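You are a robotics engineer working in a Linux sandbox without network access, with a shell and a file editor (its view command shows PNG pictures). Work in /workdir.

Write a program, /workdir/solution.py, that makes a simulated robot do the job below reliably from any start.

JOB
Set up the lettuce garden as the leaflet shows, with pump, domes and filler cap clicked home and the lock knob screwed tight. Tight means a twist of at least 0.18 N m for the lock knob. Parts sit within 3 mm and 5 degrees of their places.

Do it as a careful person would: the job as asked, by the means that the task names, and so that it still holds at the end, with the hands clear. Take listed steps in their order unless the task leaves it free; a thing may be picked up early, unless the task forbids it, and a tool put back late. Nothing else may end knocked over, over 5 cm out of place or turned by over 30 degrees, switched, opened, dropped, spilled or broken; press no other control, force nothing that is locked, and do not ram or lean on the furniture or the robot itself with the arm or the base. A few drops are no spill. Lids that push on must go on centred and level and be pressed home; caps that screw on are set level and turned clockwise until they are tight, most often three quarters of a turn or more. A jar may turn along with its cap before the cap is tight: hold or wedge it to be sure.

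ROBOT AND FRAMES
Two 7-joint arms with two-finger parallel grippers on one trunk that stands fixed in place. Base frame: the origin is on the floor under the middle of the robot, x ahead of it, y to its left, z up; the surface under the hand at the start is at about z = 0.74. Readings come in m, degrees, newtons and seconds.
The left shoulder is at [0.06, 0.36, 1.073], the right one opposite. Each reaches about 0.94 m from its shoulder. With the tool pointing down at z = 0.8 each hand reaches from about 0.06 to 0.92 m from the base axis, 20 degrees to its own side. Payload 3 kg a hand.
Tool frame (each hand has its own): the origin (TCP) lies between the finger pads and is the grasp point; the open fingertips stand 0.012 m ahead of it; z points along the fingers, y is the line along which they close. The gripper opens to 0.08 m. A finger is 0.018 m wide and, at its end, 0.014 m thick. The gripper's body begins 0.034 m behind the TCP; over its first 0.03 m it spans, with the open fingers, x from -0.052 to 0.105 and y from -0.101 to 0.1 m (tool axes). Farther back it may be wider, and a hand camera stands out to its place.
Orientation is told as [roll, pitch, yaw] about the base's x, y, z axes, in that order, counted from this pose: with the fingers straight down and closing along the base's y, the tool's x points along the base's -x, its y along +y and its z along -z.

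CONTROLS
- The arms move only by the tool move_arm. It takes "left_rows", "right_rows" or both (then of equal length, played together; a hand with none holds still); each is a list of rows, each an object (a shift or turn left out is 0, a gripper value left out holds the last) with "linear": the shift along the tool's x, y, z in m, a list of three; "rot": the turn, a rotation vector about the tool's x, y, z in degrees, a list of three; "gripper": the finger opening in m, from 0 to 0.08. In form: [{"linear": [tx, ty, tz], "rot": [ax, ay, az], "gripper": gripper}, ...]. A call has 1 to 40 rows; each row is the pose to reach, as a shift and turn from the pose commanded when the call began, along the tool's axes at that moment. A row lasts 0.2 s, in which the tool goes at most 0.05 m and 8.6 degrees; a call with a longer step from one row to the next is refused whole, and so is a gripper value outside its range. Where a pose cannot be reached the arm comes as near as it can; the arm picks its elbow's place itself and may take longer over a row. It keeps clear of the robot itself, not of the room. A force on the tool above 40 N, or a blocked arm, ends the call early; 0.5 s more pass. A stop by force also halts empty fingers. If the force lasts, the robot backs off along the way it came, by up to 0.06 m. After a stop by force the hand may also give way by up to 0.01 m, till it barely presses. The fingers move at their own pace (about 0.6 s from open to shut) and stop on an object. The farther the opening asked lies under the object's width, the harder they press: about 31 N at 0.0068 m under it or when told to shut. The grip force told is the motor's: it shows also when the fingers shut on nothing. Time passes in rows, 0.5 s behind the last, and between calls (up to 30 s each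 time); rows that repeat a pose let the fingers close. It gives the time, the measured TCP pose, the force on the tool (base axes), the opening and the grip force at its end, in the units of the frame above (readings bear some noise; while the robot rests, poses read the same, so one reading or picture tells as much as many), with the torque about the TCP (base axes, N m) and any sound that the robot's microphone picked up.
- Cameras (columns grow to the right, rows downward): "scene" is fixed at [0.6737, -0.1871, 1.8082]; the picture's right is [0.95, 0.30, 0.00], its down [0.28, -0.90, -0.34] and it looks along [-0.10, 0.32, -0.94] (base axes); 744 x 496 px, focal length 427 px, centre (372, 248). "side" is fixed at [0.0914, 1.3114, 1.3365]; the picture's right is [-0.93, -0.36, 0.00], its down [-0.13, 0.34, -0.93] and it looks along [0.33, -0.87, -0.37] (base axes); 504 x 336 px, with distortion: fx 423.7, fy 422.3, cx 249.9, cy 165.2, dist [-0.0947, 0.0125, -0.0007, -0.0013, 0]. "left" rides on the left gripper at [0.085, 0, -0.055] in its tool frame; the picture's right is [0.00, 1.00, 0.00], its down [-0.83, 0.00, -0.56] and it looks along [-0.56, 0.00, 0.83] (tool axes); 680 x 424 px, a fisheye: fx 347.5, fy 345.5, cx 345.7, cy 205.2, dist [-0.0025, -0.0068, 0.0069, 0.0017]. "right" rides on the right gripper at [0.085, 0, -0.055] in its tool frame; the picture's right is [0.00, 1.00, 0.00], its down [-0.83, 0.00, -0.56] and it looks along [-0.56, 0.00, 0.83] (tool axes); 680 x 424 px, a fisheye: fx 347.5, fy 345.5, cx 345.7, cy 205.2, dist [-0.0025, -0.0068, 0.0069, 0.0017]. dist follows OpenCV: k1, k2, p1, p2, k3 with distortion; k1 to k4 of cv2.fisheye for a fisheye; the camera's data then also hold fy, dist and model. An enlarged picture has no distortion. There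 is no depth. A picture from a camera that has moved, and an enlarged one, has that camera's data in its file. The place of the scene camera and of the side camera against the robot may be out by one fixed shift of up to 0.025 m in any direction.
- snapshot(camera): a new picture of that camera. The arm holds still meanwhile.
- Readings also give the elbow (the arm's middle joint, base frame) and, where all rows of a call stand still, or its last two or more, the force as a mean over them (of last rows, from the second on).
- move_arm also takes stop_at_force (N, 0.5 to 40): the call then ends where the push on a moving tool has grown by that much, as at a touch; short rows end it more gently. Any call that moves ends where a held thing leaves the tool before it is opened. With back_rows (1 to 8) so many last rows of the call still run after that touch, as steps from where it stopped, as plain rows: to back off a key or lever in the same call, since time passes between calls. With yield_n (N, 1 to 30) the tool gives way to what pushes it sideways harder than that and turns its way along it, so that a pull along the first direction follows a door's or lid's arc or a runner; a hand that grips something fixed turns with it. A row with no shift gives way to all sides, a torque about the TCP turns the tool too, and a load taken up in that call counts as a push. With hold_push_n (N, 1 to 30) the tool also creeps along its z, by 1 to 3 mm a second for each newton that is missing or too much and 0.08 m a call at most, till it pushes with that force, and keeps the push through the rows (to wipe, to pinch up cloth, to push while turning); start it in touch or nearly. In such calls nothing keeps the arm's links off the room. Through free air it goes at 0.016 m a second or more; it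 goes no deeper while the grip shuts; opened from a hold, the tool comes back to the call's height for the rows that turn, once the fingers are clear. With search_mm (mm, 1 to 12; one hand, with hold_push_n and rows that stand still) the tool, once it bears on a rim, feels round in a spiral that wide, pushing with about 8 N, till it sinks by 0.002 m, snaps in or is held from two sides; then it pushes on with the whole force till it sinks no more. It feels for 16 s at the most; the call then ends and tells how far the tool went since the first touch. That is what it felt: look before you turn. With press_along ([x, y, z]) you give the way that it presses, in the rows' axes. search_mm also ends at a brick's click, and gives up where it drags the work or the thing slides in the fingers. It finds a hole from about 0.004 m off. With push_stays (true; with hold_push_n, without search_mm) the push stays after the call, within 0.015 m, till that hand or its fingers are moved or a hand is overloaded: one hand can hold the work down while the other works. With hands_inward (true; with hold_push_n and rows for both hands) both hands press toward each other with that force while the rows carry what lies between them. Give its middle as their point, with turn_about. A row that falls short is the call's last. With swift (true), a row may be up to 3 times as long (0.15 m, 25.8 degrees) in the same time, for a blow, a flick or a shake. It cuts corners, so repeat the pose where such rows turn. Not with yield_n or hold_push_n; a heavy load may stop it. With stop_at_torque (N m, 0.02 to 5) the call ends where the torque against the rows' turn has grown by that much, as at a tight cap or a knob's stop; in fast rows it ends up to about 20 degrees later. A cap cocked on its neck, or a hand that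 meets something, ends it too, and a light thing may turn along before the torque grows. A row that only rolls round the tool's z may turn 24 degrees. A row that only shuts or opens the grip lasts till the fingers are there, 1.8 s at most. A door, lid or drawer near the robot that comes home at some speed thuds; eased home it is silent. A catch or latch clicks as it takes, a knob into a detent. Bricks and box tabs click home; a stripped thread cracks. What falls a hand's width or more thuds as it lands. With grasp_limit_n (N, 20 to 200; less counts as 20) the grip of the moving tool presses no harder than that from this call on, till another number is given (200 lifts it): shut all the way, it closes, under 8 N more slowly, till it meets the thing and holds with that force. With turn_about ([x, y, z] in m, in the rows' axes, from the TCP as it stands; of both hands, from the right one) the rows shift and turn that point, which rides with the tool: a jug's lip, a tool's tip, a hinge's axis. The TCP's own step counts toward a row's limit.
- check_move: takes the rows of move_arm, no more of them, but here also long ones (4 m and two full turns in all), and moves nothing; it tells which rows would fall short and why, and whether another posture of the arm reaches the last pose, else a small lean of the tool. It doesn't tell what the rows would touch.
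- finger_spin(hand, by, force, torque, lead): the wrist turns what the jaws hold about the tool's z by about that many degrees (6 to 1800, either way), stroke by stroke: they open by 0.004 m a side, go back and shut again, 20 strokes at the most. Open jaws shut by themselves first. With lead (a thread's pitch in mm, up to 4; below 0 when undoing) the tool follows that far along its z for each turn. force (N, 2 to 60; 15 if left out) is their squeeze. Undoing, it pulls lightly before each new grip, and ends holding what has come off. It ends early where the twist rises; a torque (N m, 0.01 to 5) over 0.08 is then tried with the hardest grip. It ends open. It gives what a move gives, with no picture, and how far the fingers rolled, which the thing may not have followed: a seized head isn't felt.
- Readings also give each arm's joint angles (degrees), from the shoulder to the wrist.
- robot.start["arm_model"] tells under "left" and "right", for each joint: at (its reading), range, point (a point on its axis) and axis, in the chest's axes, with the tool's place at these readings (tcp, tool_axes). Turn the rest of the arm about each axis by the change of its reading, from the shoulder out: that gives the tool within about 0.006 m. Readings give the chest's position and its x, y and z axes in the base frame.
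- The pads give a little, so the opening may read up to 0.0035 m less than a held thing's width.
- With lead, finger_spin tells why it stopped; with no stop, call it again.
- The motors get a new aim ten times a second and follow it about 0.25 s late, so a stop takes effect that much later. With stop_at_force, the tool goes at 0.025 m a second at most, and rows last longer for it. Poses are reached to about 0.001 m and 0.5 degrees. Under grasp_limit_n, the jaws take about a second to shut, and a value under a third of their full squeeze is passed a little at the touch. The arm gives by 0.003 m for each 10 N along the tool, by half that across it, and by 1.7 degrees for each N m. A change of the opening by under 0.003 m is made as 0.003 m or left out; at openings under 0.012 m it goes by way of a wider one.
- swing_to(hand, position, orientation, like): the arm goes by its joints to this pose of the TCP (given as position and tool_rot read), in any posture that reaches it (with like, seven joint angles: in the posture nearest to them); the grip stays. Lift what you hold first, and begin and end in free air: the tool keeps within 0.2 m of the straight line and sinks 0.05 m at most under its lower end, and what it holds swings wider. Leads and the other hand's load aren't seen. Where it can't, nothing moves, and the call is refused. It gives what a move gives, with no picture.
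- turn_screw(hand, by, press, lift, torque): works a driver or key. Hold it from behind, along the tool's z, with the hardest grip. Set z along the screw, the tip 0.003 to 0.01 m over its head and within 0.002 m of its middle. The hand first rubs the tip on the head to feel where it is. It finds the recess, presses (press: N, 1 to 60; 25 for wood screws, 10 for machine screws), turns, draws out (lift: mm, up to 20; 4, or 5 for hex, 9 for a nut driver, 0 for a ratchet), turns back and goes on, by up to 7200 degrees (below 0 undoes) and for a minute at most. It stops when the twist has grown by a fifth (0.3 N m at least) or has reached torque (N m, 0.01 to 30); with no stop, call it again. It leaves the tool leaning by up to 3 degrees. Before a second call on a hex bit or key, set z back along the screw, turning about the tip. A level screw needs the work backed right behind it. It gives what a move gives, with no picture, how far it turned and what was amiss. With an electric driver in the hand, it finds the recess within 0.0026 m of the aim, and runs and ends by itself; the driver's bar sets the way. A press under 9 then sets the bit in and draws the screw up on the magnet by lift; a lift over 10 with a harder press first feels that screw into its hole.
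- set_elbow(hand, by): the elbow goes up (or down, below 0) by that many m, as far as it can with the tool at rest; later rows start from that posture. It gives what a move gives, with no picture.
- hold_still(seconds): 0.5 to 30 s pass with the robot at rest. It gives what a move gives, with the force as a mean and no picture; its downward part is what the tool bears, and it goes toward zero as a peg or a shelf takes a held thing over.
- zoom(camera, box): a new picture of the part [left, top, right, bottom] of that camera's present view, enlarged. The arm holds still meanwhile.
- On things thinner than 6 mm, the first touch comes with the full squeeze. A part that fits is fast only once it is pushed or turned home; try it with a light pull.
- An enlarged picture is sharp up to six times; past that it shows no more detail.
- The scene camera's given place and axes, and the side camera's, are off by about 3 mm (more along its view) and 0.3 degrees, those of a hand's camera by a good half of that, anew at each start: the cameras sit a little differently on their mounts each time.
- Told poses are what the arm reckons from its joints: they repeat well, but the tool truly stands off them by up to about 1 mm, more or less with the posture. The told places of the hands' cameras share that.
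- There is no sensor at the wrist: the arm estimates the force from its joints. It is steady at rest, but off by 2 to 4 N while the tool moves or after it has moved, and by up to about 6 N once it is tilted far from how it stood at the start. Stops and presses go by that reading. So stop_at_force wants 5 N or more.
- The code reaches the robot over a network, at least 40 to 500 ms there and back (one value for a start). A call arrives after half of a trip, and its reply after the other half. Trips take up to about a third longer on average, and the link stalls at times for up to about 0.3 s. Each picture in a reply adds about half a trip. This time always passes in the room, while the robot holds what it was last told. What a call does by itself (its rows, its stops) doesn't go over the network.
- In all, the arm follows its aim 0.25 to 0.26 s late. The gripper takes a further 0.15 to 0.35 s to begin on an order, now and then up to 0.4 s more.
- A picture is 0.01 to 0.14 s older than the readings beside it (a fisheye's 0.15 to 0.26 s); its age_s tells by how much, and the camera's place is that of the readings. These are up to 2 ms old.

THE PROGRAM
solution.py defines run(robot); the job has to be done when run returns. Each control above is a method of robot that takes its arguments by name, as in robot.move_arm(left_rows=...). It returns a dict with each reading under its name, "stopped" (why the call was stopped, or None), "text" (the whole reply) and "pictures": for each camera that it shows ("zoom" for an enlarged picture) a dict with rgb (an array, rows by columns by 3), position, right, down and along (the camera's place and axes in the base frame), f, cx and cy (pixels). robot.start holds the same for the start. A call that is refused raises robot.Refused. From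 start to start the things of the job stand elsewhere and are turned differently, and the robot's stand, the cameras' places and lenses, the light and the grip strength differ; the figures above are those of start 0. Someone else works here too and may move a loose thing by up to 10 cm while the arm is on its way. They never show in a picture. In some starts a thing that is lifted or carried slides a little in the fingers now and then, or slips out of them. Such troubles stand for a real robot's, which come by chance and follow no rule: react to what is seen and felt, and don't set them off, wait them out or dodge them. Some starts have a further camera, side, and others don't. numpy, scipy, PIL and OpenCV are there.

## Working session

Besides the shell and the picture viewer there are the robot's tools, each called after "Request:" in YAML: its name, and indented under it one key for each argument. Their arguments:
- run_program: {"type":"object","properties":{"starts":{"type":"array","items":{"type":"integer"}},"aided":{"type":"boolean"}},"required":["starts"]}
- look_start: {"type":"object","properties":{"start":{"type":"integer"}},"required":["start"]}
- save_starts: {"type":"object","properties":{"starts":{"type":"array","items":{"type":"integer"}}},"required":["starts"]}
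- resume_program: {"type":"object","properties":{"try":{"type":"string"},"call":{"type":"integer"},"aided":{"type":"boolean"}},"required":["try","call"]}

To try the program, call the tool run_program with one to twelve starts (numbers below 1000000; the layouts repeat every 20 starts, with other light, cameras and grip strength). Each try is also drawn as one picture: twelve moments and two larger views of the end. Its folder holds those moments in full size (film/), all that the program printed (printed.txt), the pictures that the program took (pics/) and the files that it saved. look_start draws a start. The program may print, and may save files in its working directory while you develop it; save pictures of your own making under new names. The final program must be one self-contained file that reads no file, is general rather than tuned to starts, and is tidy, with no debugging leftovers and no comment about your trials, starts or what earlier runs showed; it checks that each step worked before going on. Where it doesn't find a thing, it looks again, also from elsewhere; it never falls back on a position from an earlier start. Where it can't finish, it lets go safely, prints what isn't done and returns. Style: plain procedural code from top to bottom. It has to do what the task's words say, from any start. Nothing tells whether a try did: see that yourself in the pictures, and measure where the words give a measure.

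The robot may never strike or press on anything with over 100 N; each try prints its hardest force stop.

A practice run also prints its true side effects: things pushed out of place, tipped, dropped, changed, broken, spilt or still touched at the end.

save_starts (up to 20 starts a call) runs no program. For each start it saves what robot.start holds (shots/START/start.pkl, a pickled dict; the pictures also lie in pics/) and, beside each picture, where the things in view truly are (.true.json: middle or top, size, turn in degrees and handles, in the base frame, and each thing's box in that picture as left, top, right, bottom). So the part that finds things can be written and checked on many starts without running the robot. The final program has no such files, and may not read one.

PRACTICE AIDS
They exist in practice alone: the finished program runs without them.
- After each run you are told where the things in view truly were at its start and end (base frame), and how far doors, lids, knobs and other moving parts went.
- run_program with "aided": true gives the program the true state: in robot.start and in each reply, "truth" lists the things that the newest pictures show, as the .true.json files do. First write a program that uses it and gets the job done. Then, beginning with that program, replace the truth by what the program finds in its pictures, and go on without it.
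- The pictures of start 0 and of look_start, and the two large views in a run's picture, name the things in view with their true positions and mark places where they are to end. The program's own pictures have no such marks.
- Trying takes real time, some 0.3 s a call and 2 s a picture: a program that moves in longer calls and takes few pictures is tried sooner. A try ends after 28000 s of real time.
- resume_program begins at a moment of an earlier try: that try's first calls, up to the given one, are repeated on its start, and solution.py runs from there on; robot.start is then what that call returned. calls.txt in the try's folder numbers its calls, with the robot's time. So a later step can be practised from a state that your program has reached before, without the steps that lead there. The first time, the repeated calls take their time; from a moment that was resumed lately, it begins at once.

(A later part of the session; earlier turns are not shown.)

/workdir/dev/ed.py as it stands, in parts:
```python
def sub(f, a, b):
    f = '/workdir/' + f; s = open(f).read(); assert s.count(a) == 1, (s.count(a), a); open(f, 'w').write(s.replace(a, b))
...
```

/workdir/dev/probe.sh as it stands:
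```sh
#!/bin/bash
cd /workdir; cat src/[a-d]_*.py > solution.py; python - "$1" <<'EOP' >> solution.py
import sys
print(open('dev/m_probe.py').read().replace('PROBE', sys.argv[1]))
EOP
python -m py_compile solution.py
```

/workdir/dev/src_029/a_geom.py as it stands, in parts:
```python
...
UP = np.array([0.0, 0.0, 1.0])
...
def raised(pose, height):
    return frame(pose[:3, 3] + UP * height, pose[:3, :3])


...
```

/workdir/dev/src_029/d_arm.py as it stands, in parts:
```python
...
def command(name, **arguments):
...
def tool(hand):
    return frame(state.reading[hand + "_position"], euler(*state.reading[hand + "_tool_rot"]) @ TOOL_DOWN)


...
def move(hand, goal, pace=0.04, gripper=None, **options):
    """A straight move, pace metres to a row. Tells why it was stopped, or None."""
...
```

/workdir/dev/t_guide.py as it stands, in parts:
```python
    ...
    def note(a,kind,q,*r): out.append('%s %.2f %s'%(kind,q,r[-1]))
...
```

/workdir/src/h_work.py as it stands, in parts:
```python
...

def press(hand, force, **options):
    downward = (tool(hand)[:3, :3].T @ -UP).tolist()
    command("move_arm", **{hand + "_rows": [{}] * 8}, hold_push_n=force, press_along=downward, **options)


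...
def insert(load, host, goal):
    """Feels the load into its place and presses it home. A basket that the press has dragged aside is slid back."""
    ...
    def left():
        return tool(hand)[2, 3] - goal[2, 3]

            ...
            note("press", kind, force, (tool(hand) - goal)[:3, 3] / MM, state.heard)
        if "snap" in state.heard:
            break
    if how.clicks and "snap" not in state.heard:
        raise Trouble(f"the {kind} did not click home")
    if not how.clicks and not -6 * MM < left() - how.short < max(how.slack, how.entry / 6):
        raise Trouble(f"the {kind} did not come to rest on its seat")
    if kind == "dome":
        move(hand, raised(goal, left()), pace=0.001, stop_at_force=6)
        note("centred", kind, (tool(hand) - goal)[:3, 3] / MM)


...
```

Request:
resume_program:
  try: "038_start119"
  call: 498
  aided: true

```text
start 119: the program ran to its end; ended at 802 s after 4 calls; force stops 0; side effects: none; picture: runs/040_start119/film.png
truly, at the start (base frame, m): garden base middle [0.703, -0.005, 0.782], turned 27.0 degrees; grow deck middle [0.762, 0.315, 0.757], turned -90.0 degrees; water gauge middle [0.725, 0.175, 0.785], turned -90.0 degrees; grow basket middle [0.662, 0.387, 0.771], turned -90.0 degrees; seed plug middle [0.603, 0.387, 0.774], turned -90.0 degrees; grow basket middle [0.662, 0.319, 0.771], turned -90.0 degrees; seed plug middle [0.603, 0.319, 0.774], turned -90.0 degrees; grow basket middle [0.662, 0.251, 0.771], turned -90.0 degrees; seed plug middle [0.603, 0.251, 0.774], turned -90.0 degrees; grow basket middle [0.662, 0.183, 0.771], turned -90.0 degrees; seed plug middle [0.603, 0.183, 0.774], turned -90.0 degrees; lamp post middle [0.801, -0.421, 0.859],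 turned -86.0 degrees; lamp hood middle [0.744, -0.283, 0.757], turned -86.0 degrees; water pump middle [0.79, 0.175, 0.768], turned -90.0 degrees; grow dome middle [0.602, -0.216, 0.762], turned -86.0 degrees; grow dome middle [0.607, -0.281, 0.762], turned -86.0 degrees
truly, at the end (base frame, m): garden base middle [0.703, -0.005, 0.782], turned 27.0 degrees; grow deck middle [0.71, -0.016, 0.832], turned 27.0 degrees; water gauge middle [0.693, 0.016, 0.811], turned -123.0 degrees; grow basket middle [0.667, -0.069, 0.812], turned -107.0 degrees; seed plug middle [0.667, -0.069, 0.819], turned -63.0 degrees; grow basket middle [0.642, -0.02, 0.812], turned -107.0 degrees; seed plug middle [0.642, -0.021, 0.819], turned -62.0 degrees; grow basket middle [0.778, -0.012, 0.812], turned -168.0 degrees; seed plug middle [0.778, -0.012, 0.819], turned -107.0 degrees; grow basket middle [0.752, 0.036, 0.812], turned -123.0 degrees; seed plug middle [0.752, 0.036, 0.819], turned -93.0 degrees; lamp post middle [0.801, -0.421, 0.859], turned -86.0 degrees; lamp hood middle [0.744, -0.283, 0.757], turned -86.0 degrees; grow dome middle [0.602, -0.216, 0.762], turned -86.0 degrees; grow dome middle [0.607, -0.281, 0.762], turned -86.0 degrees; grow dome middle [0.667, -0.069, 0.855], turned -55.0 degrees
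start [0. 0. 0.] [0.8, -0.7, 1.9] stopped in row 6 (right hand): the force on the tool changed by as much as was asked; the commanded pose now lies on the row's line, as far along as the tool got  [(' base', [0.703, -0.005, 0.782]), (' deck', [0.71, -0.016, 0.832]), ('asket', [0.667, -0.069, 0.812]), (' plug', [0.667, -0.069, 0.819]), (' dome', [0.668, -0.069, 0.856])]
p20 tilt [-0.3 -0.1 -2.1] [-0.8, -0.9, 21.6] None heard: snap [(' base', [0.703, -0.005, 0.782]), (' deck', [0.71, -0.016, 0.832]), ('asket', [0.667, -0.069, 0.812]), (' plug', [0.667, -0.069, 0.819]), (' dome', [0.667, -0.069, 0.855])]
open [-0.5 -0.2 -2.1] [0.1, 0.2, 1.5] None  [(' base', [0.703, -0.005, 0.782]), (' deck', [0.71, -0.016, 0.832]), ('asket', [0.667, -0.069, 0.812]), (' plug', [0.667, -0.069, 0.819]), (' dome', [0.667, -0.069, 0.855])]
up [-3.  -1.3 36.2] [2.0, 0.0, -1.9] None  [(' base', [0.703, -0.005, 0.782]), (' deck', [0.71, -0.016, 0.832]), ('asket', [0.667, -0.069, 0.812]), (' plug', [0.667, -0.069, 0.819]), (' dome', [0.667, -0.069, 0.855])]
[(' base', [0.703, -0.005, 0.782]), (' deck', [0.71, -0.016, 0.832]), ('asket', [0.667, -0.069, 0.812]), (' plug', [0.667, -0.069, 0.819]), (' dome', [0.667, -0.069, 0.855])]
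```

```bash
cd /workdir && dev/probe.sh 'pr(hand,20); show("p20",hand,start); pr(hand,4,0,(start-tool(hand))[:3,3]*[1,1,0]); show("back",hand,start)'
```

```text
(no output)
```

Request:
resume_program:
  try: "038_start119"
  call: 498
  aided: true

```text
start 119: the program ran to its end; ended at 804 s after 5 calls; force stops 0; side effects: none; picture: runs/041_start119/film.png
truly, at the start (base frame, m): garden base middle [0.703, -0.005, 0.782], turned 27.0 degrees; grow deck middle [0.762, 0.315, 0.757], turned -90.0 degrees; water gauge middle [0.725, 0.175, 0.785], turned -90.0 degrees; grow basket middle [0.662, 0.387, 0.771], turned -90.0 degrees; seed plug middle [0.603, 0.387, 0.774], turned -90.0 degrees; grow basket middle [0.662, 0.319, 0.771], turned -90.0 degrees; seed plug middle [0.603, 0.319, 0.774], turned -90.0 degrees; grow basket middle [0.662, 0.251, 0.771], turned -90.0 degrees; seed plug middle [0.603, 0.251, 0.774], turned -90.0 degrees; grow basket middle [0.662, 0.183, 0.771], turned -90.0 degrees; seed plug middle [0.603, 0.183, 0.774], turned -90.0 degrees; lamp post middle [0.801, -0.421, 0.859], turned -86.0 degrees; lamp hood middle [0.744, -0.283, 0.757], turned -86.0 degrees; water pump middle [0.79, 0.175, 0.768], turned -90.0 degrees; grow dome middle [0.602, -0.216, 0.762], turned -86.0 degrees; grow dome middle [0.607, -0.281, 0.762], turned -86.0 degrees
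truly, at the end (base frame, m): garden base middle [0.703, -0.005, 0.782], turned 27.0 degrees; grow deck middle [0.71, -0.016, 0.832], turned 27.0 degrees; water gauge middle [0.693, 0.016, 0.811], turned -123.0 degrees; grow basket middle [0.667, -0.068, 0.812], turned -107.0 degrees; seed plug middle [0.666, -0.069, 0.819], turned -62.0 degrees; grow basket middle [0.642, -0.02, 0.812], turned -107.0 degrees; seed plug middle [0.642, -0.021, 0.819], turned -62.0 degrees; grow basket middle [0.778, -0.012, 0.812], turned -168.0 degrees; seed plug middle [0.778, -0.012, 0.819], turned -107.0 degrees; grow basket middle [0.752, 0.037, 0.812], turned -123.0 degrees; seed plug middle [0.752, 0.036, 0.819], turned -93.0 degrees; lamp post middle [0.801, -0.421, 0.859], turned -86.0 degrees; lamp hood middle [0.744, -0.283, 0.757], turned -86.0 degrees; grow dome middle [0.602, -0.216, 0.762], turned -86.0 degrees; grow dome middle [0.607, -0.281, 0.762], turned -86.0 degrees; grow dome middle [0.667, -0.068, 0.855], turned -55.0 degrees
start [0. 0. 0.] [0.8, -0.7, 1.9] stopped in row 6 (right hand): the force on the tool changed by as much as was asked; the commanded pose now lies on the row's line, as far along as the tool got  [(' base', [0.703, -0.005, 0.782]), (' deck', [0.71, -0.016, 0.832]), ('asket', [0.667, -0.069, 0.812]), (' plug', [0.667, -0.069, 0.819]), (' dome', [0.668, -0.069, 0.856])]
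p20 [ 1.   0.1 -2.4] [-5.3, -3.6, 20.4] None heard: snap [(' base', [0.703, -0.005, 0.782]), (' deck', [0.71, -0.016, 0.832]), ('asket', [0.668, -0.069, 0.812]), (' plug', [0.668, -0.069, 0.819]), (' dome', [0.668, -0.069, 0.855])]
back [ 0.  0. -2.] [0.8, -0.4, 4.0] None  [(' base', [0.703, -0.005, 0.782]), (' deck', [0.71, -0.016, 0.832]), ('asket', [0.667, -0.069, 0.813]), (' plug', [0.667, -0.069, 0.819]), (' dome', [0.667, -0.069, 0.855])]
open [-1.2  0.2 -4. ] [1.0, -0.2, 1.8] None  [(' base', [0.703, -0.005, 0.782]), (' deck', [0.71, -0.016, 0.832]), ('asket', [0.667, -0.068, 0.812]), (' plug', [0.666, -0.069, 0.819]), (' dome', [0.667, -0.068, 0.855])]
up [-1.3  0.3 46.2] [-0.5, -0.7, -1.1] None  [(' base', [0.703, -0.005, 0.782]), (' deck', [0.71, -0.016, 0.832]), ('asket', [0.667, -0.068, 0.812]), (' plug', [0.666, -0.069, 0.819]), (' dome', [0.667, -0.068, 0.855])]
[(' base', [0.703, -0.005, 0.782]), (' deck', [0.71, -0.016, 0.832]), ('asket', [0.667, -0.068, 0.812]), (' plug', [0.666, -0.069, 0.819]), (' dome', [0.667, -0.068, 0.855])]
```

```bash
cd /workdir && python - <<'EOF'
import sys; sys.path.insert(0,'dev')
from ed import sub
sub('src/h_work.py','''        move(hand, raised(goal, left()), pace=0.001, stop_at_force=6)
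        note("centred"''','''        press(hand, 5, shift=(goal - tool(hand))[:3, 3] * [1, 1, 0])
        note("centred"''')
sub('src/h_work.py','''def press(hand, force, **options):
    downward = (tool(hand)[:3, :3].T @ -UP).tolist()
    command("move_arm", **{hand + "_rows": [{}] * 8}, hold_push_n=force, press_along=downward, **options)
''','''def press(hand, force, shift=(0, 0, 0), **options):
    down, aside = (np.array([-UP, shift]) @ tool(hand)[:3, :3]).tolist()
    command("move_arm", **{hand + "_rows": [{"linear": aside}] * 8}, hold_push_n=force, press_along=down, **options)
''')
EOF
dev/mk.sh dev/m_run.py
```

```text
1534 solution.py
```

Request:
run_program:
  starts: [116,119,123,121,122,111]
  aided: true

```text
start 116: the program ran to its end; ended at 1234 s after 721 calls; force stops 0; side effects: none; picture: runs/042_start116/film.png
truly, at the start (base frame, m): garden base middle [0.621, -0.044, 0.782], turned -14.0 degrees; grow deck middle [0.667, 0.257, 0.757], turned -89.0 degrees; water gauge middle [0.633, 0.116, 0.785], turned -89.0 degrees; grow basket middle [0.565, 0.326, 0.771], turned -89.0 degrees; seed plug middle [0.506, 0.325, 0.774], turned -89.0 degrees; grow basket middle [0.567, 0.258, 0.771], turned -89.0 degrees; seed plug middle [0.508, 0.257, 0.774], turned -89.0 degrees; grow basket middle [0.568, 0.19, 0.771], turned -89.0 degrees; seed plug middle [0.509, 0.189, 0.774], turned -89.0 degrees; grow basket middle [0.57, 0.122, 0.771], turned -89.0 degrees; seed plug middle [0.511, 0.121, 0.774], turned -89.0 degrees; lamp post middle [0.695, -0.455, 0.859], turned -90.0 degrees; lamp hood middle [0.649, -0.313, 0.757], turned -90.0 degrees; water pump middle [0.698, 0.117, 0.768], turned -89.0 degrees;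 grow dome middle [0.453, -0.22, 0.758], turned 54.0 degrees; grow dome middle [0.512, -0.301, 0.762], turned -90.0 degrees
truly, at the end (base frame, m): garden base middle [0.621, -0.043, 0.782], turned -14.0 degrees; grow deck middle [0.618, -0.057, 0.832], turned -14.0 degrees; water gauge middle [0.628, -0.022, 0.811], turned -43.0 degrees; grow basket middle [0.551, -0.068, 0.812], turned -59.0 degrees; seed plug middle [0.551, -0.068, 0.819], turned -88.0 degrees; grow basket middle [0.566, -0.015, 0.812], turned -63.0 degrees; seed plug middle [0.566, -0.015, 0.819], turned -120.0 degrees; grow basket middle [0.672, -0.099, 0.812], turned -58.0 degrees; seed plug middle [0.673, -0.098, 0.819], turned -119.0 degrees; grow basket middle [0.686, -0.046, 0.812], turned -144.0 degrees; seed plug middle [0.687, -0.045, 0.819], turned -91.0 degrees; lamp post middle [0.636, 0.014, 0.881], turned -104.0 degrees; lamp hood middle [0.623, -0.037, 0.978], turned -15.0 degrees; water pump middle [0.617, -0.057, 0.77], turned -14.0 degrees; grow dome middle [0.686, -0.046, 0.855], turned 67.0 degrees; grow dome middle [0.566, -0.015, 0.855], turned -76.0 degrees
At the deck: the deck has slipped.
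At the hood: the hood has slipped.
The lettuce garden is set up.

start 119: the program ran to its end; ended at 1255 s after 672 calls; force stops 0; side effects: none; picture: runs/042_start119/film.png
truly, at the start (base frame, m): garden base middle [0.703, -0.005, 0.782], turned 27.0 degrees; grow deck middle [0.762, 0.315, 0.757], turned -90.0 degrees; water gauge middle [0.725, 0.175, 0.785], turned -90.0 degrees; grow basket middle [0.662, 0.387, 0.771], turned -90.0 degrees; seed plug middle [0.603, 0.387, 0.774], turned -90.0 degrees; grow basket middle [0.662, 0.319, 0.771], turned -90.0 degrees; seed plug middle [0.603, 0.319, 0.774], turned -90.0 degrees; grow basket middle [0.662, 0.251, 0.771], turned -90.0 degrees; seed plug middle [0.603, 0.251, 0.774], turned -90.0 degrees; grow basket middle [0.662, 0.183, 0.771], turned -90.0 degrees; seed plug middle [0.603, 0.183, 0.774], turned -90.0 degrees; lamp post middle [0.801, -0.421, 0.859], turned -86.0 degrees; lamp hood middle [0.744, -0.283, 0.757], turned -86.0 degrees; water pump middle [0.79, 0.175, 0.768], turned -90.0 degrees; grow dome middle [0.602, -0.216, 0.762], turned -86.0 degrees; grow dome middle [0.607, -0.281, 0.762], turned -86.0 degrees
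truly, at the end (base frame, m): garden base middle [0.702, -0.004, 0.782], turned 27.0 degrees; grow deck middle [0.709, -0.015, 0.832], turned 27.0 degrees; water gauge middle [0.693, 0.017, 0.811], turned -123.0 degrees; grow basket middle [0.666, -0.069, 0.812], turned -108.0 degrees; seed plug middle [0.666, -0.069, 0.819], turned -64.0 degrees; grow basket middle [0.641, -0.019, 0.812], turned -107.0 degrees; seed plug middle [0.642, -0.019, 0.819], turned -62.0 degrees; grow basket middle [0.777, -0.011, 0.812], turned -169.0 degrees; seed plug middle [0.777, -0.011, 0.819], turned -106.0 degrees; grow basket middle [0.753, 0.037, 0.812], turned -123.0 degrees; seed plug middle [0.752, 0.037, 0.819], turned -93.0 degrees; lamp post middle [0.676, 0.049, 0.881], turned -63.0 degrees; lamp hood middle [0.7, 0.003, 0.978], turned 27.0 degrees; water pump middle [0.709, -0.016, 0.77], turned -153.0 degrees; grow dome middle [0.753, 0.037, 0.855], turned -119.0 degrees; grow dome middle [0.777, -0.011, 0.855], turned -56.0 degrees
The lettuce garden is set up.

start 123: the program ran to its end; ended at 1415 s after 661 calls; force stops 0; side effects: none; picture: runs/042_start123/film.png
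truly, at the start (base frame, m): garden base middle [0.634, 0.02, 0.782], turned 169.0 degrees; grow deck middle [0.712, 0.315, 0.757], turned -90.0 degrees; water gauge middle [0.675, 0.175, 0.785], turned -90.0 degrees; grow basket middle [0.612, 0.387, 0.771], turned -90.0 degrees; seed plug middle [0.553, 0.387, 0.774], turned -90.0 degrees; grow basket middle [0.612, 0.319, 0.771], turned -90.0 degrees; seed plug middle [0.553, 0.319, 0.774], turned -90.0 degrees; grow basket middle [0.612, 0.251, 0.771], turned -90.0 degrees; seed plug middle [0.553, 0.251, 0.774], turned -90.0 degrees; grow basket middle [0.612, 0.183, 0.771], turned -90.0 degrees; seed plug middle [0.553, 0.183, 0.774], turned -90.0 degrees; lamp post middle [0.73, -0.447, 0.859], turned -95.0 degrees; lamp hood middle [0.697, -0.302, 0.757], turned -95.0 degrees; water pump middle [0.74, 0.175, 0.768], turned -90.0 degrees; grow dome middle [0.535, -0.117, 0.758], turned -31.0 degrees; grow dome middle [0.563, -0.277, 0.762], turned -95.0 degrees
truly, at the end (base frame, m): garden base middle [0.634, 0.019, 0.782], turned 169.0 degrees; grow deck middle [0.637, 0.032, 0.832], turned 169.0 degrees; water gauge middle [0.631, -0.004, 0.811], turned -41.0 degrees; grow basket middle [0.703, 0.047, 0.812], turned -59.0 degrees; seed plug middle [0.704, 0.048, 0.819], turned -117.0 degrees; grow basket middle [0.694, -0.007, 0.812], turned -58.0 degrees; seed plug middle [0.694, -0.006, 0.819], turned -119.0 degrees; grow basket middle [0.582, 0.069, 0.812], turned -55.0 degrees; seed plug middle [0.582, 0.07, 0.819], turned -115.0 degrees; grow basket middle [0.571, 0.017, 0.812], turned -57.0 degrees; seed plug middle [0.571, 0.016, 0.819], turned -56.0 degrees; lamp post middle [0.622,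 -0.039, 0.881], turned -101.0 degrees; lamp hood middle [0.632, 0.012, 0.978], turned 169.0 degrees; water pump middle [0.636, 0.032, 0.77], turned -11.0 degrees; grow dome middle [0.571, 0.017, 0.855], turned -27.0 degrees; grow dome middle [0.582, 0.069, 0.855], turned -76.0 degrees
The lettuce garden is set up.

start 121: the program ran to its end; ended at 1419 s after 705 calls; force stops 0; side effects: none; picture: runs/042_start121/film.png
truly, at the start (base frame, m): garden base middle [0.641, 0.155, 0.782], turned -7.0 degrees; grow deck middle [0.717, 0.445, 0.757], turned -87.0 degrees; water gauge middle [0.688, 0.303, 0.785], turned -87.0 degrees; grow basket middle [0.613, 0.511, 0.771], turned -87.0 degrees; seed plug middle [0.554, 0.508, 0.774], turned -87.0 degrees; grow basket middle [0.617, 0.443, 0.771], turned -87.0 degrees; seed plug middle [0.558, 0.44, 0.774], turned -87.0 degrees; grow basket middle [0.621, 0.376, 0.771], turned -87.0 degrees; seed plug middle [0.562, 0.372, 0.774], turned -87.0 degrees; grow basket middle [0.625, 0.308, 0.771], turned -87.0 degrees; seed plug middle [0.566, 0.304, 0.774], turned -87.0 degrees; lamp post middle [0.755, -0.273, 0.859], turned -93.0 degrees; lamp hood middle [0.717, -0.129, 0.757], turned -93.0 degrees; water pump middle [0.753, 0.307, 0.768], turned -87.0 degrees; grow dome middle [0.719, 0.031, 0.758], turned -104.0 degrees; grow dome middle [0.581, -0.109, 0.762], turned -93.0 degrees
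truly, at the end (base frame, m): garden base middle [0.642, 0.156, 0.782], turned -7.0 degrees; grow deck middle [0.641, 0.143, 0.832], turned -7.0 degrees; water gauge middle [0.646, 0.179, 0.811], turned -35.0 degrees; grow basket middle [0.7, 0.108, 0.812], turned -169.0 degrees; seed plug middle [0.708, 0.162, 0.819], turned -94.0 degrees; grow basket middle [0.583, 0.178, 0.812], turned -50.0 degrees; seed plug middle [0.7, 0.108, 0.819], turned -64.0 degrees; grow basket middle [0.575, 0.123, 0.812], turned -82.0 degrees; seed plug middle [0.575, 0.122, 0.819], turned -66.0 degrees; grow basket middle [0.707, 0.162, 0.812], turned -63.0 degrees; seed plug middle [0.583, 0.178, 0.819], turned -65.0 degrees; lamp post middle [0.649, 0.215, 0.881], turned -97.0 degrees; lamp hood middle [0.642, 0.163, 0.978], turned -8.0 degrees; water pump middle [0.64, 0.142, 0.77], turned -8.0 degrees; grow dome middle [0.707, 0.162, 0.855], turned -172.0 degrees; grow dome middle [0.583, 0.178, 0.855], turned -102.0 degrees
The lettuce garden is set up.

start 122: the program ran to its end; ended at 1184 s after 660 calls; force stops 0; side effects: none; picture: runs/042_start122/film.png
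truly, at the start (base frame, m): garden base middle [0.48, -0.009, 0.782], turned -3.0 degrees; grow deck middle [0.612, 0.265, 0.757], turned -90.0 degrees; water gauge middle [0.575, 0.125, 0.785], turned -90.0 degrees; grow basket middle [0.512, 0.337, 0.771], turned -90.0 degrees; seed plug middle [0.453, 0.337, 0.774], turned -90.0 degrees; grow basket middle [0.512, 0.269, 0.771], turned -90.0 degrees; seed plug middle [0.453, 0.269, 0.774], turned -90.0 degrees; grow basket middle [0.512, 0.201, 0.771], turned -90.0 degrees; seed plug middle [0.453, 0.201, 0.774], turned -90.0 degrees; grow basket middle [0.512, 0.133, 0.771], turned -90.0 degrees; seed plug middle [0.453, 0.133, 0.774], turned -90.0 degrees; lamp post middle [0.653, -0.432, 0.859], turned -81.0 degrees; lamp hood middle [0.585, -0.299, 0.757], turned -81.0 degrees; water pump middle [0.64, 0.125, 0.768], turned -90.0 degrees; grow dome middle [0.411, -0.133, 0.758], turned 44.0 degrees; grow dome middle [0.449, -0.308, 0.762], turned -81.0 degrees
truly, at the end (base frame, m): garden base middle [0.481, -0.009, 0.782], turned -3.0 degrees; grow deck middle [0.481, -0.022, 0.832], turned -3.0 degrees; water gauge middle [0.483, 0.014, 0.811], turned -93.0 degrees; grow basket middle [0.419, -0.045, 0.812], turned -48.0 degrees; seed plug middle [0.418, -0.045, 0.819], turned -63.0 degrees; grow basket middle [0.421, 0.007, 0.812], turned -49.0 degrees; seed plug middle [0.421, 0.007, 0.819], turned -64.0 degrees; grow basket middle [0.542, -0.053, 0.812], turned -46.0 degrees; seed plug middle [0.542, -0.054, 0.819], turned -62.0 degrees; grow basket middle [0.545, 0.003, 0.812], turned -47.0 degrees; seed plug middle [0.544, 0.003, 0.819], turned -47.0 degrees; lamp post middle [0.484, 0.05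, 0.881], turned -93.0 degrees; lamp hood middle [0.482, -0.002, 0.978], turned -3.0 degrees; water pump middle [0.48, -0.022, 0.77], turned -3.0 degrees; grow dome middle [0.545, 0.003, 0.855], turned 42.0 degrees; grow dome middle [0.421, 0.007, 0.855], turned -55.0 degrees
The lettuce garden is set up.

start 111: the program ran to its end; ended at 1384 s after 707 calls; force stops 1, the hardest at 40 N; side effects: none; picture: runs/042_start111/film.png
truly, at the start (base frame, m): garden base middle [0.513, 0.084, 0.782], turned -83.0 degrees; grow deck middle [0.565, 0.404, 0.757], turned -87.0 degrees; water gauge middle [0.535, 0.262, 0.785], turned -87.0 degrees; grow basket middle [0.461, 0.471, 0.771], turned -87.0 degrees; seed plug middle [0.402, 0.468, 0.774], turned -87.0 degrees; grow basket middle [0.464, 0.403, 0.771], turned -87.0 degrees; seed plug middle [0.406, 0.4, 0.774], turned -87.0 degrees; grow basket middle [0.468, 0.335, 0.771], turned -87.0 degrees; seed plug middle [0.409, 0.332, 0.774], turned -87.0 degrees; grow basket middle [0.471, 0.267, 0.771], turned -87.0 degrees; seed plug middle [0.412, 0.264, 0.774], turned -87.0 degrees; lamp post middle [0.588, -0.311, 0.859], turned -91.0 degrees; lamp hood middle [0.543, -0.168, 0.757], turned -91.0 degrees; water pump middle [0.6, 0.265, 0.768], turned -87.0 degrees; grow dome middle [0.359, 0.032, 0.758], turned 107.0 degrees; grow dome middle [0.407, -0.154, 0.762], turned -91.0 degrees
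truly, at the end (base frame, m): garden base middle [0.514, 0.083, 0.782], turned -84.0 degrees; grow deck middle [0.501, 0.081, 0.832], turned -84.0 degrees; water gauge middle [0.537, 0.084, 0.811], turned -96.0 degrees; grow basket middle [0.48, 0.017, 0.812], turned -70.0 degrees; seed plug middle [0.48, 0.018, 0.819], turned -81.0 degrees; grow basket middle [0.522, 0.145, 0.812], turned -125.0 degrees; seed plug middle [0.523, 0.145, 0.819], turned -67.0 degrees; grow basket middle [0.467, 0.139, 0.812], turned -126.0 degrees; seed plug middle [0.466, 0.139, 0.819], turned -66.0 degrees; grow basket middle [0.535, 0.023, 0.812], turned -35.0 degrees; seed plug middle [0.535, 0.024, 0.819], turned -81.0 degrees; lamp post middle [0.573, 0.089, 0.881], turned -84.0 degrees; lamp hood middle [0.521, 0.084, 0.978], turned -84.0 degrees; water pump middle [0.5, 0.081, 0.77], turned -84.0 degrees; grow dome middle [0.467, 0.139, 0.855], turned 114.0 degrees; grow dome middle [0.535, 0.023, 0.855], turned -84.0 degrees
At the deck: the left arm was stopped: stopped in row 7 (left hand): the force on the tool passed its limit at 40 N (the readings are from after the stop); the commanded pose is now the measured one.
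The lettuce garden is set up.
```

```bash
cd /workdir; R=$(ls -d runs/* | tail -1 | cut -c1-8); python /tmp/st2.py $R* | grep "@plug\|@hood\|@dome \[" | grep -v LOCAL; grep -h "centred\|press dome" $R*/log.txt | cut -d' ' -f4- | paste - - | head -30; grep -h "TROUBLE\| search " $R*/log.txt; grep -h -A2 "centred" $R*/log.txt | grep "^   " | sed -e 's/ E=\[[^]]*\]//' -e 's/ J=\[[^]]*\]//' | cut -c1-200 | head -16
```

```text
1deck@plug             6 mean [0.25 0.13] std [0.52 0.66] rms 0.89 top [0.9 0.9 1.2]
1deck@hood             6 mean [0.41 0.13] std [0.28 0.75] rms 0.91 top [0.8 1.1 1.4]
2basket@plug           24 mean [ 0.46 -0.12] std [0.56 0.61] rms 0.96 top [1.3 1.4 1.5]
2basket@hood           24 mean [ 0.42 -0.04] std [0.79 0.81] rms 1.21 top [1.8 1.8 2. ]
3plug@plug             24 mean [0.13 0.13] std [0.78 0.44] rms 0.91 top [1.4 1.4 1.4]
3plug@hood             24 mean [0.   0.04] std [0.65 0.61] rms 0.89 top [1.4 1.4 1.4]
4plugbase@plug         24 mean [0.83 0.13] std [1.23 1.09] rms 1.85 top [2.8 3.  3.8]
4plugbase@hood         24 mean [0.83 0.13] std [1.09 1.06] rms 1.74 top [2.7 2.9 3. ]
2basket@dome [2 4 5 3 7 3 0 0 0 0 0 0 0 0 0]
4plugbase@dome [1 1 2 3 6 4 4 0 3 0 0 0 0 0 0]
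press dome 20 [ 0.89 -0.07 -1.19] heard: snap	centred dome [-0.31 -0.07 -1.29]
press dome 20 [0.18 0.54 0.19] heard: snap	centred dome [-0.02 -0.06  0.29]
press dome 20 [1.23 1.35 0.4 ] heard: snap	centred dome [ 0.03 -0.45  0.4 ]
press dome 20 [ 0.79  0.76 -0.85] heard: snap	centred dome [ 0.19  0.16 -0.85]
press dome 20 [ 0.71  0.99 -0.29] heard: snap	centred dome [-0.39 -0.41 -0.39]
press dome 20 [ 0.69  0.55 -0.05] heard: snap	centred dome [-0.41 -0.45  0.05]
press dome 20 [0.88 0.34 0.46] heard: snap	centred dome [-0.22 -0.06  0.56]
press dome 20 [0.03 0.56 2.1 ] heard: snap	centred dome [-0.07  0.36  2.4 ]
press dome 20 [1.24 0.56 0.34] heard: snap	centred dome [-0.76 -0.04  0.24]
press dome 20 [0.85 0.63 0.5 ] heard: snap	centred dome [-0.45  0.03  0.4 ]
press dome 20 [ 0.84  0.08 -0.42] heard: snap	centred dome [-0.26  0.38  0.08]
press dome 20 [-0.05  0.83  0.99] heard: snap	centred dome [-0.25  0.53  1.19]
press dome 20 [ 0.75  1.25 -2.23] heard: snap	centred dome [-0.45 -0.75 -2.13]
press dome 20 [ 0.72 -0.17 -0.28] heard: snap	centred dome [-0.28  0.23  0.02]
press dome 20 [ 0.11 -0.78  1.07] heard: snap	centred dome [-0.19 -0.28  1.17]
press dome 20 [0.45 0.22 0.26] heard: snap	centred dome [0.15 0.02 0.36]
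press dome 20 [0.6  0.72 0.12] heard: snap	centred dome [-0.1   0.02  0.22]
press dome 20 [0.65 1.22 0.13] heard: snap	centred dome [-0.25 -0.48  0.23]
press dome 20 [0.8322, 0.2067, 0.9201] heard: snap	centred dome [-0.07  0.11  0.82]
press dome 20 [ 0.9   0.42 -0.57] heard: snap	centred dome [ 0.5   0.12 -0.47]
press dome 20 [0.45 0.8  0.17] heard: snap	centred dome [-0.35 -0.2   0.27]
press dome 20 [0.33 1.17 0.26] heard: snap	centred dome [-0.57 -0.13  0.56]
press dome 20 [-0.1   0.92 -0.19] heard: snap	centred dome [-0.7  -0.38 -0.29]
press dome 20 [0.88 0.93 0.23] heard: snap	centred dome [-0.82 -0.17  0.73]
#141 v32 c56 TROUBLE deck the left arm was stopped: stopped in row 7 (left hand): the force on the tool passed its limit at 40 N (the readings are from after the stop); the commanded pose is now the measured one
#130 v30 c58 TROUBLE deck the deck has slipped
#648 v136 c103 TROUBLE hood the hood has slipped
#225 v50 c61 search gauge [-0.79  2.42  0.29]
   .534 t=911.3 move_arm {'left_rows': 1} p=[0.4649, 0.1388, 0.8605] r=[-0.1, -1.2, 6.3] F=[-0.2, 0.1, 0.5] M=[0.05, 0.1, 0.16] w=0.0432 g=0.0 STOP=None | stops so far: 1, the hardest at 40 N
   .535 t=913.5 move_arm {'left_rows': 6} p=[0.4645, 0.1386, 0.919] r=[0.3, -1.1, 6.3] F=[0.8, 0.6, 0.7] M=[-0.11, 0.14, -0.11] w=0.0432 g=0.1 STOP=None | stops so far: 1, the hardest at 40 N
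   .562 t=961.6 move_arm {'right_rows': 1} p=[0.5218, 0.1448, 0.8618] r=[0.0, -0.4, 6.6] F=[1.2, -0.5, 0.7] M=[0.14, 0.26, -0.31] w=0.0428 g=0.0 STOP=None | stops so far: 1, the hardest at 40 N
   .563 t=963.4 move_arm {'right_rows': 5} p=[0.5216, 0.1446, 0.9193] r=[0.0, -0.4, 6.6] F=[0.0, 0.2, -0.2] M=[-0.14, 0.06, -0.15] w=0.0428 g=0.1 STOP=None | stops so far: 1, the hardest at 40 N
   .587 t=1003.7 move_arm {'right_rows': 1} p=[0.4807, 0.0147, 0.8615] r=[-0.1, -0.8, 6.6] F=[0.7, 0.8, 0.2] M=[-0.07, 0.06, -0.15] w=0.0432 g=0.0 STOP=None | stops so far: 1, the hardest at 40 N
   .588 t=1005.5 move_arm {'right_rows': 5} p=[0.4801, 0.0136, 0.919] r=[-0.2, -0.5, 6.6] F=[-0.1, -0.6, -0.4] M=[0.09, 0.19, -0.09] w=0.0432 g=0.1 STOP=None | stops so far: 1, the hardest at 40 N
   .612 t=1043.7 move_arm {'right_rows': 1} p=[0.5353, 0.0217, 0.8614] r=[0.3, -0.3, 6.0] F=[0.1, 0.2, 0.2] M=[0.09, 0.04, 0.15] w=0.0436 g=0.1 STOP=None | stops so far: 1, the hardest at 40 N
   .613 t=1045.5 move_arm {'right_rows': 5} p=[0.5345, 0.0212, 0.919] r=[0.3, -0.4, 6.0] F=[0.2, -0.1, -0.3] M=[-0.12, 0.09, -0.08] w=0.0436 g=0.1 STOP=None | stops so far: 1, the hardest at 40 N
   .527 t=774.5 move_arm {'right_rows': 1} p=[0.55, -0.0705, 0.8602] r=[-0.4, -0.7, 31.1] F=[0.3, 0.0, 2.3] M=[-0.07, 0.22, 0.36] w=0.0437 g=0.1 STOP=None | 
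   .528 t=776.0 move_arm {'right_rows': 5} p=[0.5502, -0.07, 0.9204] r=[-0.4, -0.7, 31.1] F=[0.2, -0.8, 2.1] M=[0.02, 0.29, 0.06] w=0.0437 g=0.1 STOP=None | 
   .552 t=810.8 move_arm {'right_rows': 1} p=[0.5637, -0.0173, 0.8614] r=[0.3, -0.3, 31.1] F=[1.1, -0.7, 1.3] M=[-0.15, 0.29, 0.19] w=0.0433 g=0.1 STOP=None | 
   .553 t=812.4 move_arm {'right_rows': 5} p=[0.5632, -0.0177, 0.9201] r=[0.3, -0.3, 31.1] F=[-0.1, -0.4, 1.1] M=[0.05, 0.07, 0.17] w=0.0433 g=0.0 STOP=None | 
   .577 t=847.5 move_arm {'right_rows': 1} p=[0.6704, -0.1002, 0.8593] r=[0.0, -0.4, 31.4] F=[0.7, -0.7, 2.1] M=[0.11, 0.32, 0.04] w=0.0435 g=0.0 STOP=None | 
   .578 t=849.3 move_arm {'right_rows': 6} p=[0.67, -0.0995, 0.9193] r=[0.0, -0.4, 31.4] F=[0.7, -0.5, 1.7] M=[0.01, 0.19, -0.09] w=0.0435 g=0.0 STOP=None | 
   .602 t=884.3 move_arm {'right_rows': 1} p=[0.6868, -0.0452, 0.8608] r=[0.3, 0.5, 30.8] F=[-0.3, -0.6, 1.3] M=[0.2, 0.22, 0.04] w=0.0435 g=0.1 STOP=None | 
   .603 t=886.0 move_arm {'right_rows': 6} p=[0.6869, -0.0454, 0.9195] r=[0.3, 0.5, 30.8] F=[0.0, -1.0, 1.9] M=[-0.05, 0.25, -0.12] w=0.0435 g=0.0 STOP=None | 
```

```bash
cd /workdir && grep -B22 -A22 "TROUBLE" runs/042_start111/log.txt | sed -e 's/ E=\[[^]]*\]//' -e 's/ J=\[[^]]*\]//' -e "s/'position.*'orientation': \[[^]]*\]//" | cut -c1-250; echo; grep -h "hold.*deck\|host base\|tipped\|edged\|levelled\|lying" runs/042_start111/log.txt runs/038_start111/log.txt runs/031_start111/log.txt | cut -c1-200
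```

```text
   .119 t=222.6 swing_to {'hand': 'left', } p=[0.5641, 0.4029, 1.0464] r=[0.2, 0.0, -177.2] F=[2.2, -0.8, 0.7] M=[0.2, 0.02, -0.04] w=0.08 g=0.1 STOP=None | 
   .120 t=224.8 move_arm {'left_rows': 7} p=[0.5649, 0.4045, 0.8859] r=[-0.2, -0.2, -177.1] F=[1.6, -1.2, 0.6] M=[0.02, 0.3, 0.14] w=0.08 g=0.1 STOP=None | 
#122 v29 c55 sight deck 0.863 [-0.15 -0.17  0.04] err [-0.7 -0.9  0. ] yaw -0 tilt 0
   .123 t=228.8 move_arm {'left_rows': 6} p=[0.5643, 0.4027, 0.8062] r=[-0.1, 0.2, -177.1] F=[2.6, -1.5, 1.7] M=[0.15, 0.37, 0.04] w=0.058 g=0.0 STOP=None | 
   .124 t=231.4 move_arm {'left_rows': 9, 'stop_at_force': 8} p=[0.5643, 0.4035, 0.772] r=[0.2, -0.3, -177.1] F=[0.6, 0.2, -0.5] M=[-0.08, 0.18, 0.13] w=0.058 g=0.1 STOP=None | 
#126 v30 c55 again deck 0.931 0.826 [-0.08  0.06  0.39] [-0.04  0.07  0.02] err [-0.7 -0.8  0.4] yaw -0 tilt 0
   .127 t=235.2 move_arm {'left_rows': 5, 'stop_at_force': 6} p=[0.5645, 0.4032, 0.7663] r=[-0.1, 0.2, -177.1] F=[0.2, 1.3, -0.1] M=[-0.21, 0.12, 0.08] w=0.058 g=0.2 STOP=None | 
   .128 t=236.9 move_arm {'left_rows': 1, 'grasp_limit_n': 60} p=[0.5645, 0.4033, 0.7663] r=[-0.1, 0.2, -177.1] F=[0.7, 1.2, -0.3] M=[-0.14, 0.17, 0.03] w=0.0436 g=30.1 STOP=None | 
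#128 v30 c55 gripped deck 0.0436 [-0.29  0.04 -0.13]
   .129 t=238.5 move_arm {'left_rows': 4} p=[0.5643, 0.4025, 0.7782] r=[-0.1, 0.2, -177.1] F=[1.7, 0.5, -1.6] M=[0.03, 0.37, -0.12] w=0.0436 g=29.7 STOP=None | 
   .130 t=240.8 move_arm {'left_rows': 7} p=[0.564, 0.4029, 0.9403] r=[-0.1, 0.3, -177.1] F=[1.3, 0.8, -2.8] M=[-0.06, 0.31, -0.23] w=0.0436 g=30.4 STOP=None | 
   .131 t=242.9 swing_to {'hand': 'left', } p=[0.4182, 0.072, 0.9399] r=[0.1, 0.0, -173.6] F=[0.3, -0.1, -0.4] M=[0.07, 0.16, -0.08] w=0.0436 g=29.8 STOP=None | 
#133 v31 c56 hold SLID deck 0.239 0.93 [-0.06  0.09  3.68] [-0.02 -0.37 -0.01] err [-0.3 -0.3  1. ] yaw -0 tilt 1
#135 v32 c56 host base 0.863 [-0.47  0.14  0.03] 0.00613 err [-0.6 -0.1  0. ] yaw -0 tilt 0
   .136 t=249.4 move_arm {'left_rows': 8} p=[0.4991, 0.0829, 0.8738] r=[-2.5, -4.4, -173.3] F=[0.5, -2.5, 0.4] M=[0.17, 0.02, 0.05] w=0.0432 g=28.9 STOP=None | 
   .137 t=251.2 move_arm {'left_rows': 5, 'stop_at_force': 8} p=[0.4984, 0.083, 0.8627] r=[-2.6, -4.5, -173.3] F=[0.6, -1.5, -1.2] M=[0.07, 0.21, 0.14] w=0.0432 g=28.4 STOP=None | 
   .138 t=253.4 move_arm {'left_rows': 7, 'stop_at_force': 6} p=[0.4993, 0.0826, 0.8576] r=[-2.3, -4.7, -173.0] F=[1.4, -1.1, 4.1] M=[-0.27, 0.15, 0.23] w=0.0432 g=28.4 STOP=None | 
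#138 v32 c56 tipped [ 0.51 -0.36  2.32]
   .139 t=255.4 move_arm {'left_rows': 6} p=[0.4998, 0.0808, 0.8556] r=[-1.8, -4.6, -173.0] F=[0.8, 2.4, 6.5] M=[-0.48, -0.01, 0.03] w=0.0432 g=28.5 STOP=None | 
   .140 t=257.6 move_arm {'left_rows': 7, 'stop_at_force': 15} p=[0.4996, 0.0811, 0.8544] r=[-1.2, -4.8, -173.0] F=[0.1, 3.5, 14.9] M=[0.06, 0.08, 0.0] w=0.0432 g=28.6 STOP=None | 
#140 v32 c56 edged [0.78 0.03 3.52]
   .141 t=259.7 move_arm {'left_rows': 8} p=[0.5004, 0.0817, 0.8513] r=[-0.7, -4.9, -173.5] F=[1.1, -0.1, 1.1] M=[0.08, 0.23, 0.04] w=0.0432 g=29.2 STOP=stopped in row 7 (left hand): the force on the tool passed its limit at 40 N (the readings are fr
#141 v32 c56 TROUBLE deck the left arm was stopped: stopped in row 7 (left hand): the force on the tool passed its limit at 40 N (the readings are from after the stop); the commanded pose is now the measured one
   .142 t=263.6 move_arm {'left_rows': 11, 'stop_at_force': 20} p=[0.5004, 0.0814, 0.9215] r=[-0.6, -5.1, -173.5] F=[1.0, 0.5, -0.6] M=[-0.05, 0.2, 0.0] w=0.0432 g=29.3 STOP=None | stops so far: 1, the hardest at 40 N
   .143 t=264.6 move_arm {'right_rows': 1} p=[0.3797, -0.38, 1.1299] r=[-0.2, -0.2, 0.1] F=[0.1, -0.2, -0.4] M=[0.05, -0.05, -0.03] w=0.08 g=0.0 STOP=None | stops so far: 1, the hardest at 40 N
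   .144 t=267.4 swing_to {'hand': 'left', } p=[0.5644, 0.4021, 0.9213] r=[0.1, 0.5, -177.0] F=[0.6, 1.0, -1.9] M=[-0.04, 0.15, -0.05] w=0.0432 g=28.7 STOP=None | stops so far: 1, the hardest at 40 N
   .145 t=270.1 move_arm {'left_rows': 6} p=[0.565, 0.4047, 0.7897] r=[-0.1, 0.8, -177.5] F=[1.7, -0.6, 0.5] M=[0.03, 0.03, 0.14] w=0.0432 g=28.8 STOP=None | stops so far: 1, the hardest at 40 N
#147 v33 c56 hold SLID deck 0.247 0.959 [-0.33 -0.02  6.3 ] [-0.65  5.45 -0.42] err [ 0.4 -0.5  6.9] yaw -0 tilt 6
   .148 t=273.5 move_arm {'left_rows': 1} p=[0.5647, 0.403, 0.7871] r=[-0.9, -5.5, -177.5] F=[0.2, 0.2, -1.0] M=[-0.02, 0.17, -0.07] w=0.0432 g=28.8 STOP=None | stops so far: 1, the hardest at 40 N
   .149 t=274.4 move_arm {'left_rows': 10, 'stop_at_force': 6} p=[0.5652, 0.403, 0.7854] r=[-0.9, -5.5, -177.5] F=[1.1, -0.1, -0.7] M=[0.07, 0.27, 0.08] w=0.026 g=0.1 STOP=stopped in row 2 (left hand): the held thing left the tool; the commanded pose
   .150 t=275.8 move_arm {'left_rows': 1} p=[0.5653, 0.4029, 0.7855] r=[-0.9, -5.5, -177.5] F=[1.6, -0.3, -0.5] M=[0.03, 0.32, 0.0] w=0.0572 g=0.1 STOP=None | stops so far: 1, the hardest at 40 N
   .151 t=277.6 move_arm {'left_rows': 5} p=[0.5652, 0.4035, 0.8355] r=[-0.9, -5.4, -177.5] F=[0.0, -0.1, -0.6] M=[0.11, 0.04, -0.19] w=0.0572 g=0.0 STOP=None | stops so far: 1, the hardest at 40 N
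#151 v33 c56 way deck hand=left yaw=270 lean=0 turn=0 effort=26.3
   .152 t=280.0 move_arm {'left_rows': 8} p=[0.565, 0.4036, 1.0465] r=[-0.8, -5.4, -177.5] F=[0.9, -0.4, -0.3] M=[0.03, 0.1, -0.1] w=0.0572 g=0.0 STOP=None | stops so far: 1, the hardest at 40 N
   .153 t=285.9 swing_to {'hand': 'left', } p=[0.52, 0.0817, 1.0465] r=[0.1, 13.9, -0.1] F=[0.6, -0.3, 0.4] M=[0.03, 0.27, 0.07] w=0.0572 g=0.1 STOP=None | stops so far: 1, the hardest at 40 N
   .154 t=287.4 move_arm {'left_rows': 1} p=[0.5195, 0.0828, 1.0466] r=[0.0, 13.9, -0.2] F=[1.2, -0.2, 0.7] M=[0.0, 0.24, 0.1] w=0.08 g=0.1 STOP=None | stops so far: 1, the hardest at 40 N
   .157 t=291.0 swing_to {'hand': 'left', } p=[0.4433, 0.1199, 1.0468] r=[0.0, -5.1, -29.9] F=[1.7, -0.2, -0.2] M=[0.17, 0.24, -0.01] w=0.08 g=0.1 STOP=None | stops so far: 1, the hardest at 40 N
   .158 t=292.0 move_arm {'left_rows': 1} p=[0.443, 0.1193, 1.0356] r=[0.0, -5.0, -29.8] F=[1.8, -0.5, -0.6] M=[0.04, 0.15, 0.2] w=0.08 g=0.1 STOP=None | stops so far: 1, the hardest at 40 N
   .161 t=294.8 move_arm {'left_rows': 1} p=[0.4431, 0.1191, 1.0451] r=[0.0, -5.0, -29.8] F=[1.8, -0.2, -0.7] M=[0.04, 0.19, -0.09] w=0.08 g=0.0 STOP=None | stops so far: 1, the hardest at 40 N
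   .162 t=297.2 swing_to {'hand': 'left', } p=[0.4818, 0.0669, 1.0454] r=[0.0, 5.0, 30.1] F=[0.4, -1.3, -1.1] M=[0.07, 0.26, 0.03] w=0.08 g=0.1 STOP=None | stops so far: 1, the hardest at 40 N
#164 v36 c59 pinned base 0.784 [ 0.28 -0.33 -0.62] err [-0.3 -0.5 -0.6] yaw -0 tilt 0
   .165 t=308.2 swing_to {'hand': 'left', } p=[0.5645, 0.4037, 1.0454] r=[0.2, 0.0, -176.9] F=[2.2, 0.7, -0.3] M=[-0.08, 0.17, -0.06] w=0.08 g=0.0 STOP=None | stops so far: 1, the hardest at 40 N
   .166 t=310.2 move_arm {'left_rows': 6} p=[0.564, 0.4033, 0.8867] r=[-0.5, 0.2, -177.4] F=[1.9, -2.4, 0.7] M=[0.28, 0.23, -0.01] w=0.08 g=0.1 STOP=None | stops so far: 1, the hardest at 40 N
#168 v37 c59 sight deck 0.866 [-1.45  8.52 -0.15] err [-0.2 -0.3  0.3] yaw -0 tilt 0
   .169 t=314.4 move_arm {'left_rows': 7} p=[0.5631, 0.4113, 0.8061] r=[-0.1, 0.3, -177.3] F=[0.9, -0.1, -0.3] M=[0.05, 0.11, 0.02] w=0.058 g=0.1 STOP=None | stops so far: 1, the hardest at 40 N

#99 v25 c51 host base 0.593 [-0.14 -0.3   0.56] 0.138 err [-0.4 -0.5  0.6] yaw -0 tilt 0
#133 v31 c56 hold SLID deck 0.239 0.93 [-0.06  0.09  3.68] [-0.02 -0.37 -0.01] err [-0.3 -0.3  1. ] yaw -0 tilt 1
#135 v32 c56 host base 0.863 [-0.47  0.14  0.03] 0.00613 err [-0.6 -0.1  0. ] yaw -0 tilt 0
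#138 v32 c56 tipped [ 0.51 -0.36  2.32]
#140 v32 c56 edged [0.78 0.03 3.52]
#147 v33 c56 hold SLID deck 0.247 0.959 [-0.33 -0.02  6.3 ] [-0.65  5.45 -0.42] err [ 0.4 -0.5  6.9] yaw -0 tilt 6
#179 v39 c60 hold kept deck 0.943 0.943 [0.01 0.08 0.13] [0.17 0.29 0.14] err [-0.8 -0.1  1.2] yaw -0 tilt 0
#181 v40 c60 host base 0.815 [-0.53 -0.18  0.07] 0.00622 err [-0.8 -0.7  0.1] yaw -0 tilt 0
#184 v40 c60 tipped [ 0.25 -0.71  0.46]
#186 v40 c60 edged [-0.5   0.25  0.07]
#188 v40 c60 levelled [ 0.17 -0.16  0.63]
#191 v41 c61 hold kept deck 0.762 0.781 [ 0.34  0.09 -0.35] [ 0.2   0.18 -0.09] err [ 0.2 -0.5  0.7] yaw -0 tilt 0
#191 v41 c61 lying [ 1.63 -1.13  0.33] 0.0979
#634 v133 c98 host base 0.982 [-0.69  0.54  0.02] 0.00669 err [ 0.4 -0.5  0. ] yaw -0 tilt 0
#99 v25 c43 host base 0.601 [-0.2  -0.03  0.62] 0.106 err [-0.5 -0.5  0.6] yaw -0 tilt 0
#133 v31 c46 hold kept deck 0.945 0.946 [-0.23  0.14 -0.06] [0.05 0.09 0.17] err [-0.4  0.   1.2] yaw 0 tilt 0
#135 v32 c46 host base 0.825 [-0.46 -0.38  0.11] 0.000565 err [-0.4 -0.6  0.1] yaw -0 tilt 0
#138 v32 c46 tipped [ 0.15 -0.23 -0.39]
#140 v32 c46 edged [ 0.41  0.63 -0.59]
#142 v32 c46 levelled [-0.52 -0.37  0.43]
#145 v33 c47 hold kept deck 0.758 0.761 [ 0.36  0.08 -0.4 ] [ 0.28  0.17 -0.02] err [-0.  -0.7  0.8] yaw -0 tilt 0
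#145 v33 c47 lying [ 1.04 -1.47  0.33] 0.0692
#588 v125 c79 host base 0.904 [-0.71  0.57 -0.28] 0.00601 err [ 1.3 -0.2 -0.3] yaw -0 tilt 0
#99 v25 c38 host base 0.61 [-0.47 -0.24  0.61] 0.065 err [-0.6 -0.5  0.6] yaw -0 tilt 0
#133 v31 c41 hold kept deck 0.951 0.952 [ 0.17  0.   -0.32] [0.01 0.14 0.11] err [-0.2 -0.5  1.3] yaw -0 tilt 0
#135 v32 c41 host base 0.822 [-0.15 -0.09  0.21] 0.00808 err [-0.5 -0.4  0.2] yaw -0 tilt 0
#138 v32 c41 tipped [-0.37 -0.04 -0.33]
#140 v32 c41 edged [0.29 0.49 0.07]
#142 v32 c41 levelled [ 0.3  -0.51  0.18]
#145 v33 c42 hold kept deck 0.722 0.809 [ 0.07  0.07 -0.35] [ 0.17 -0.15  0.05] err [-0.5 -0.4  1. ] yaw -1 tilt 0
#145 v33 c42 lying [ 2.08 -1.26  0.48] 0.202
#584 v125 c76 host base 0.976 [-0.75  0.52 -0.2 ] 0.00725 err [ 0.9  0.6 -0.2] yaw -1 tilt 0
```

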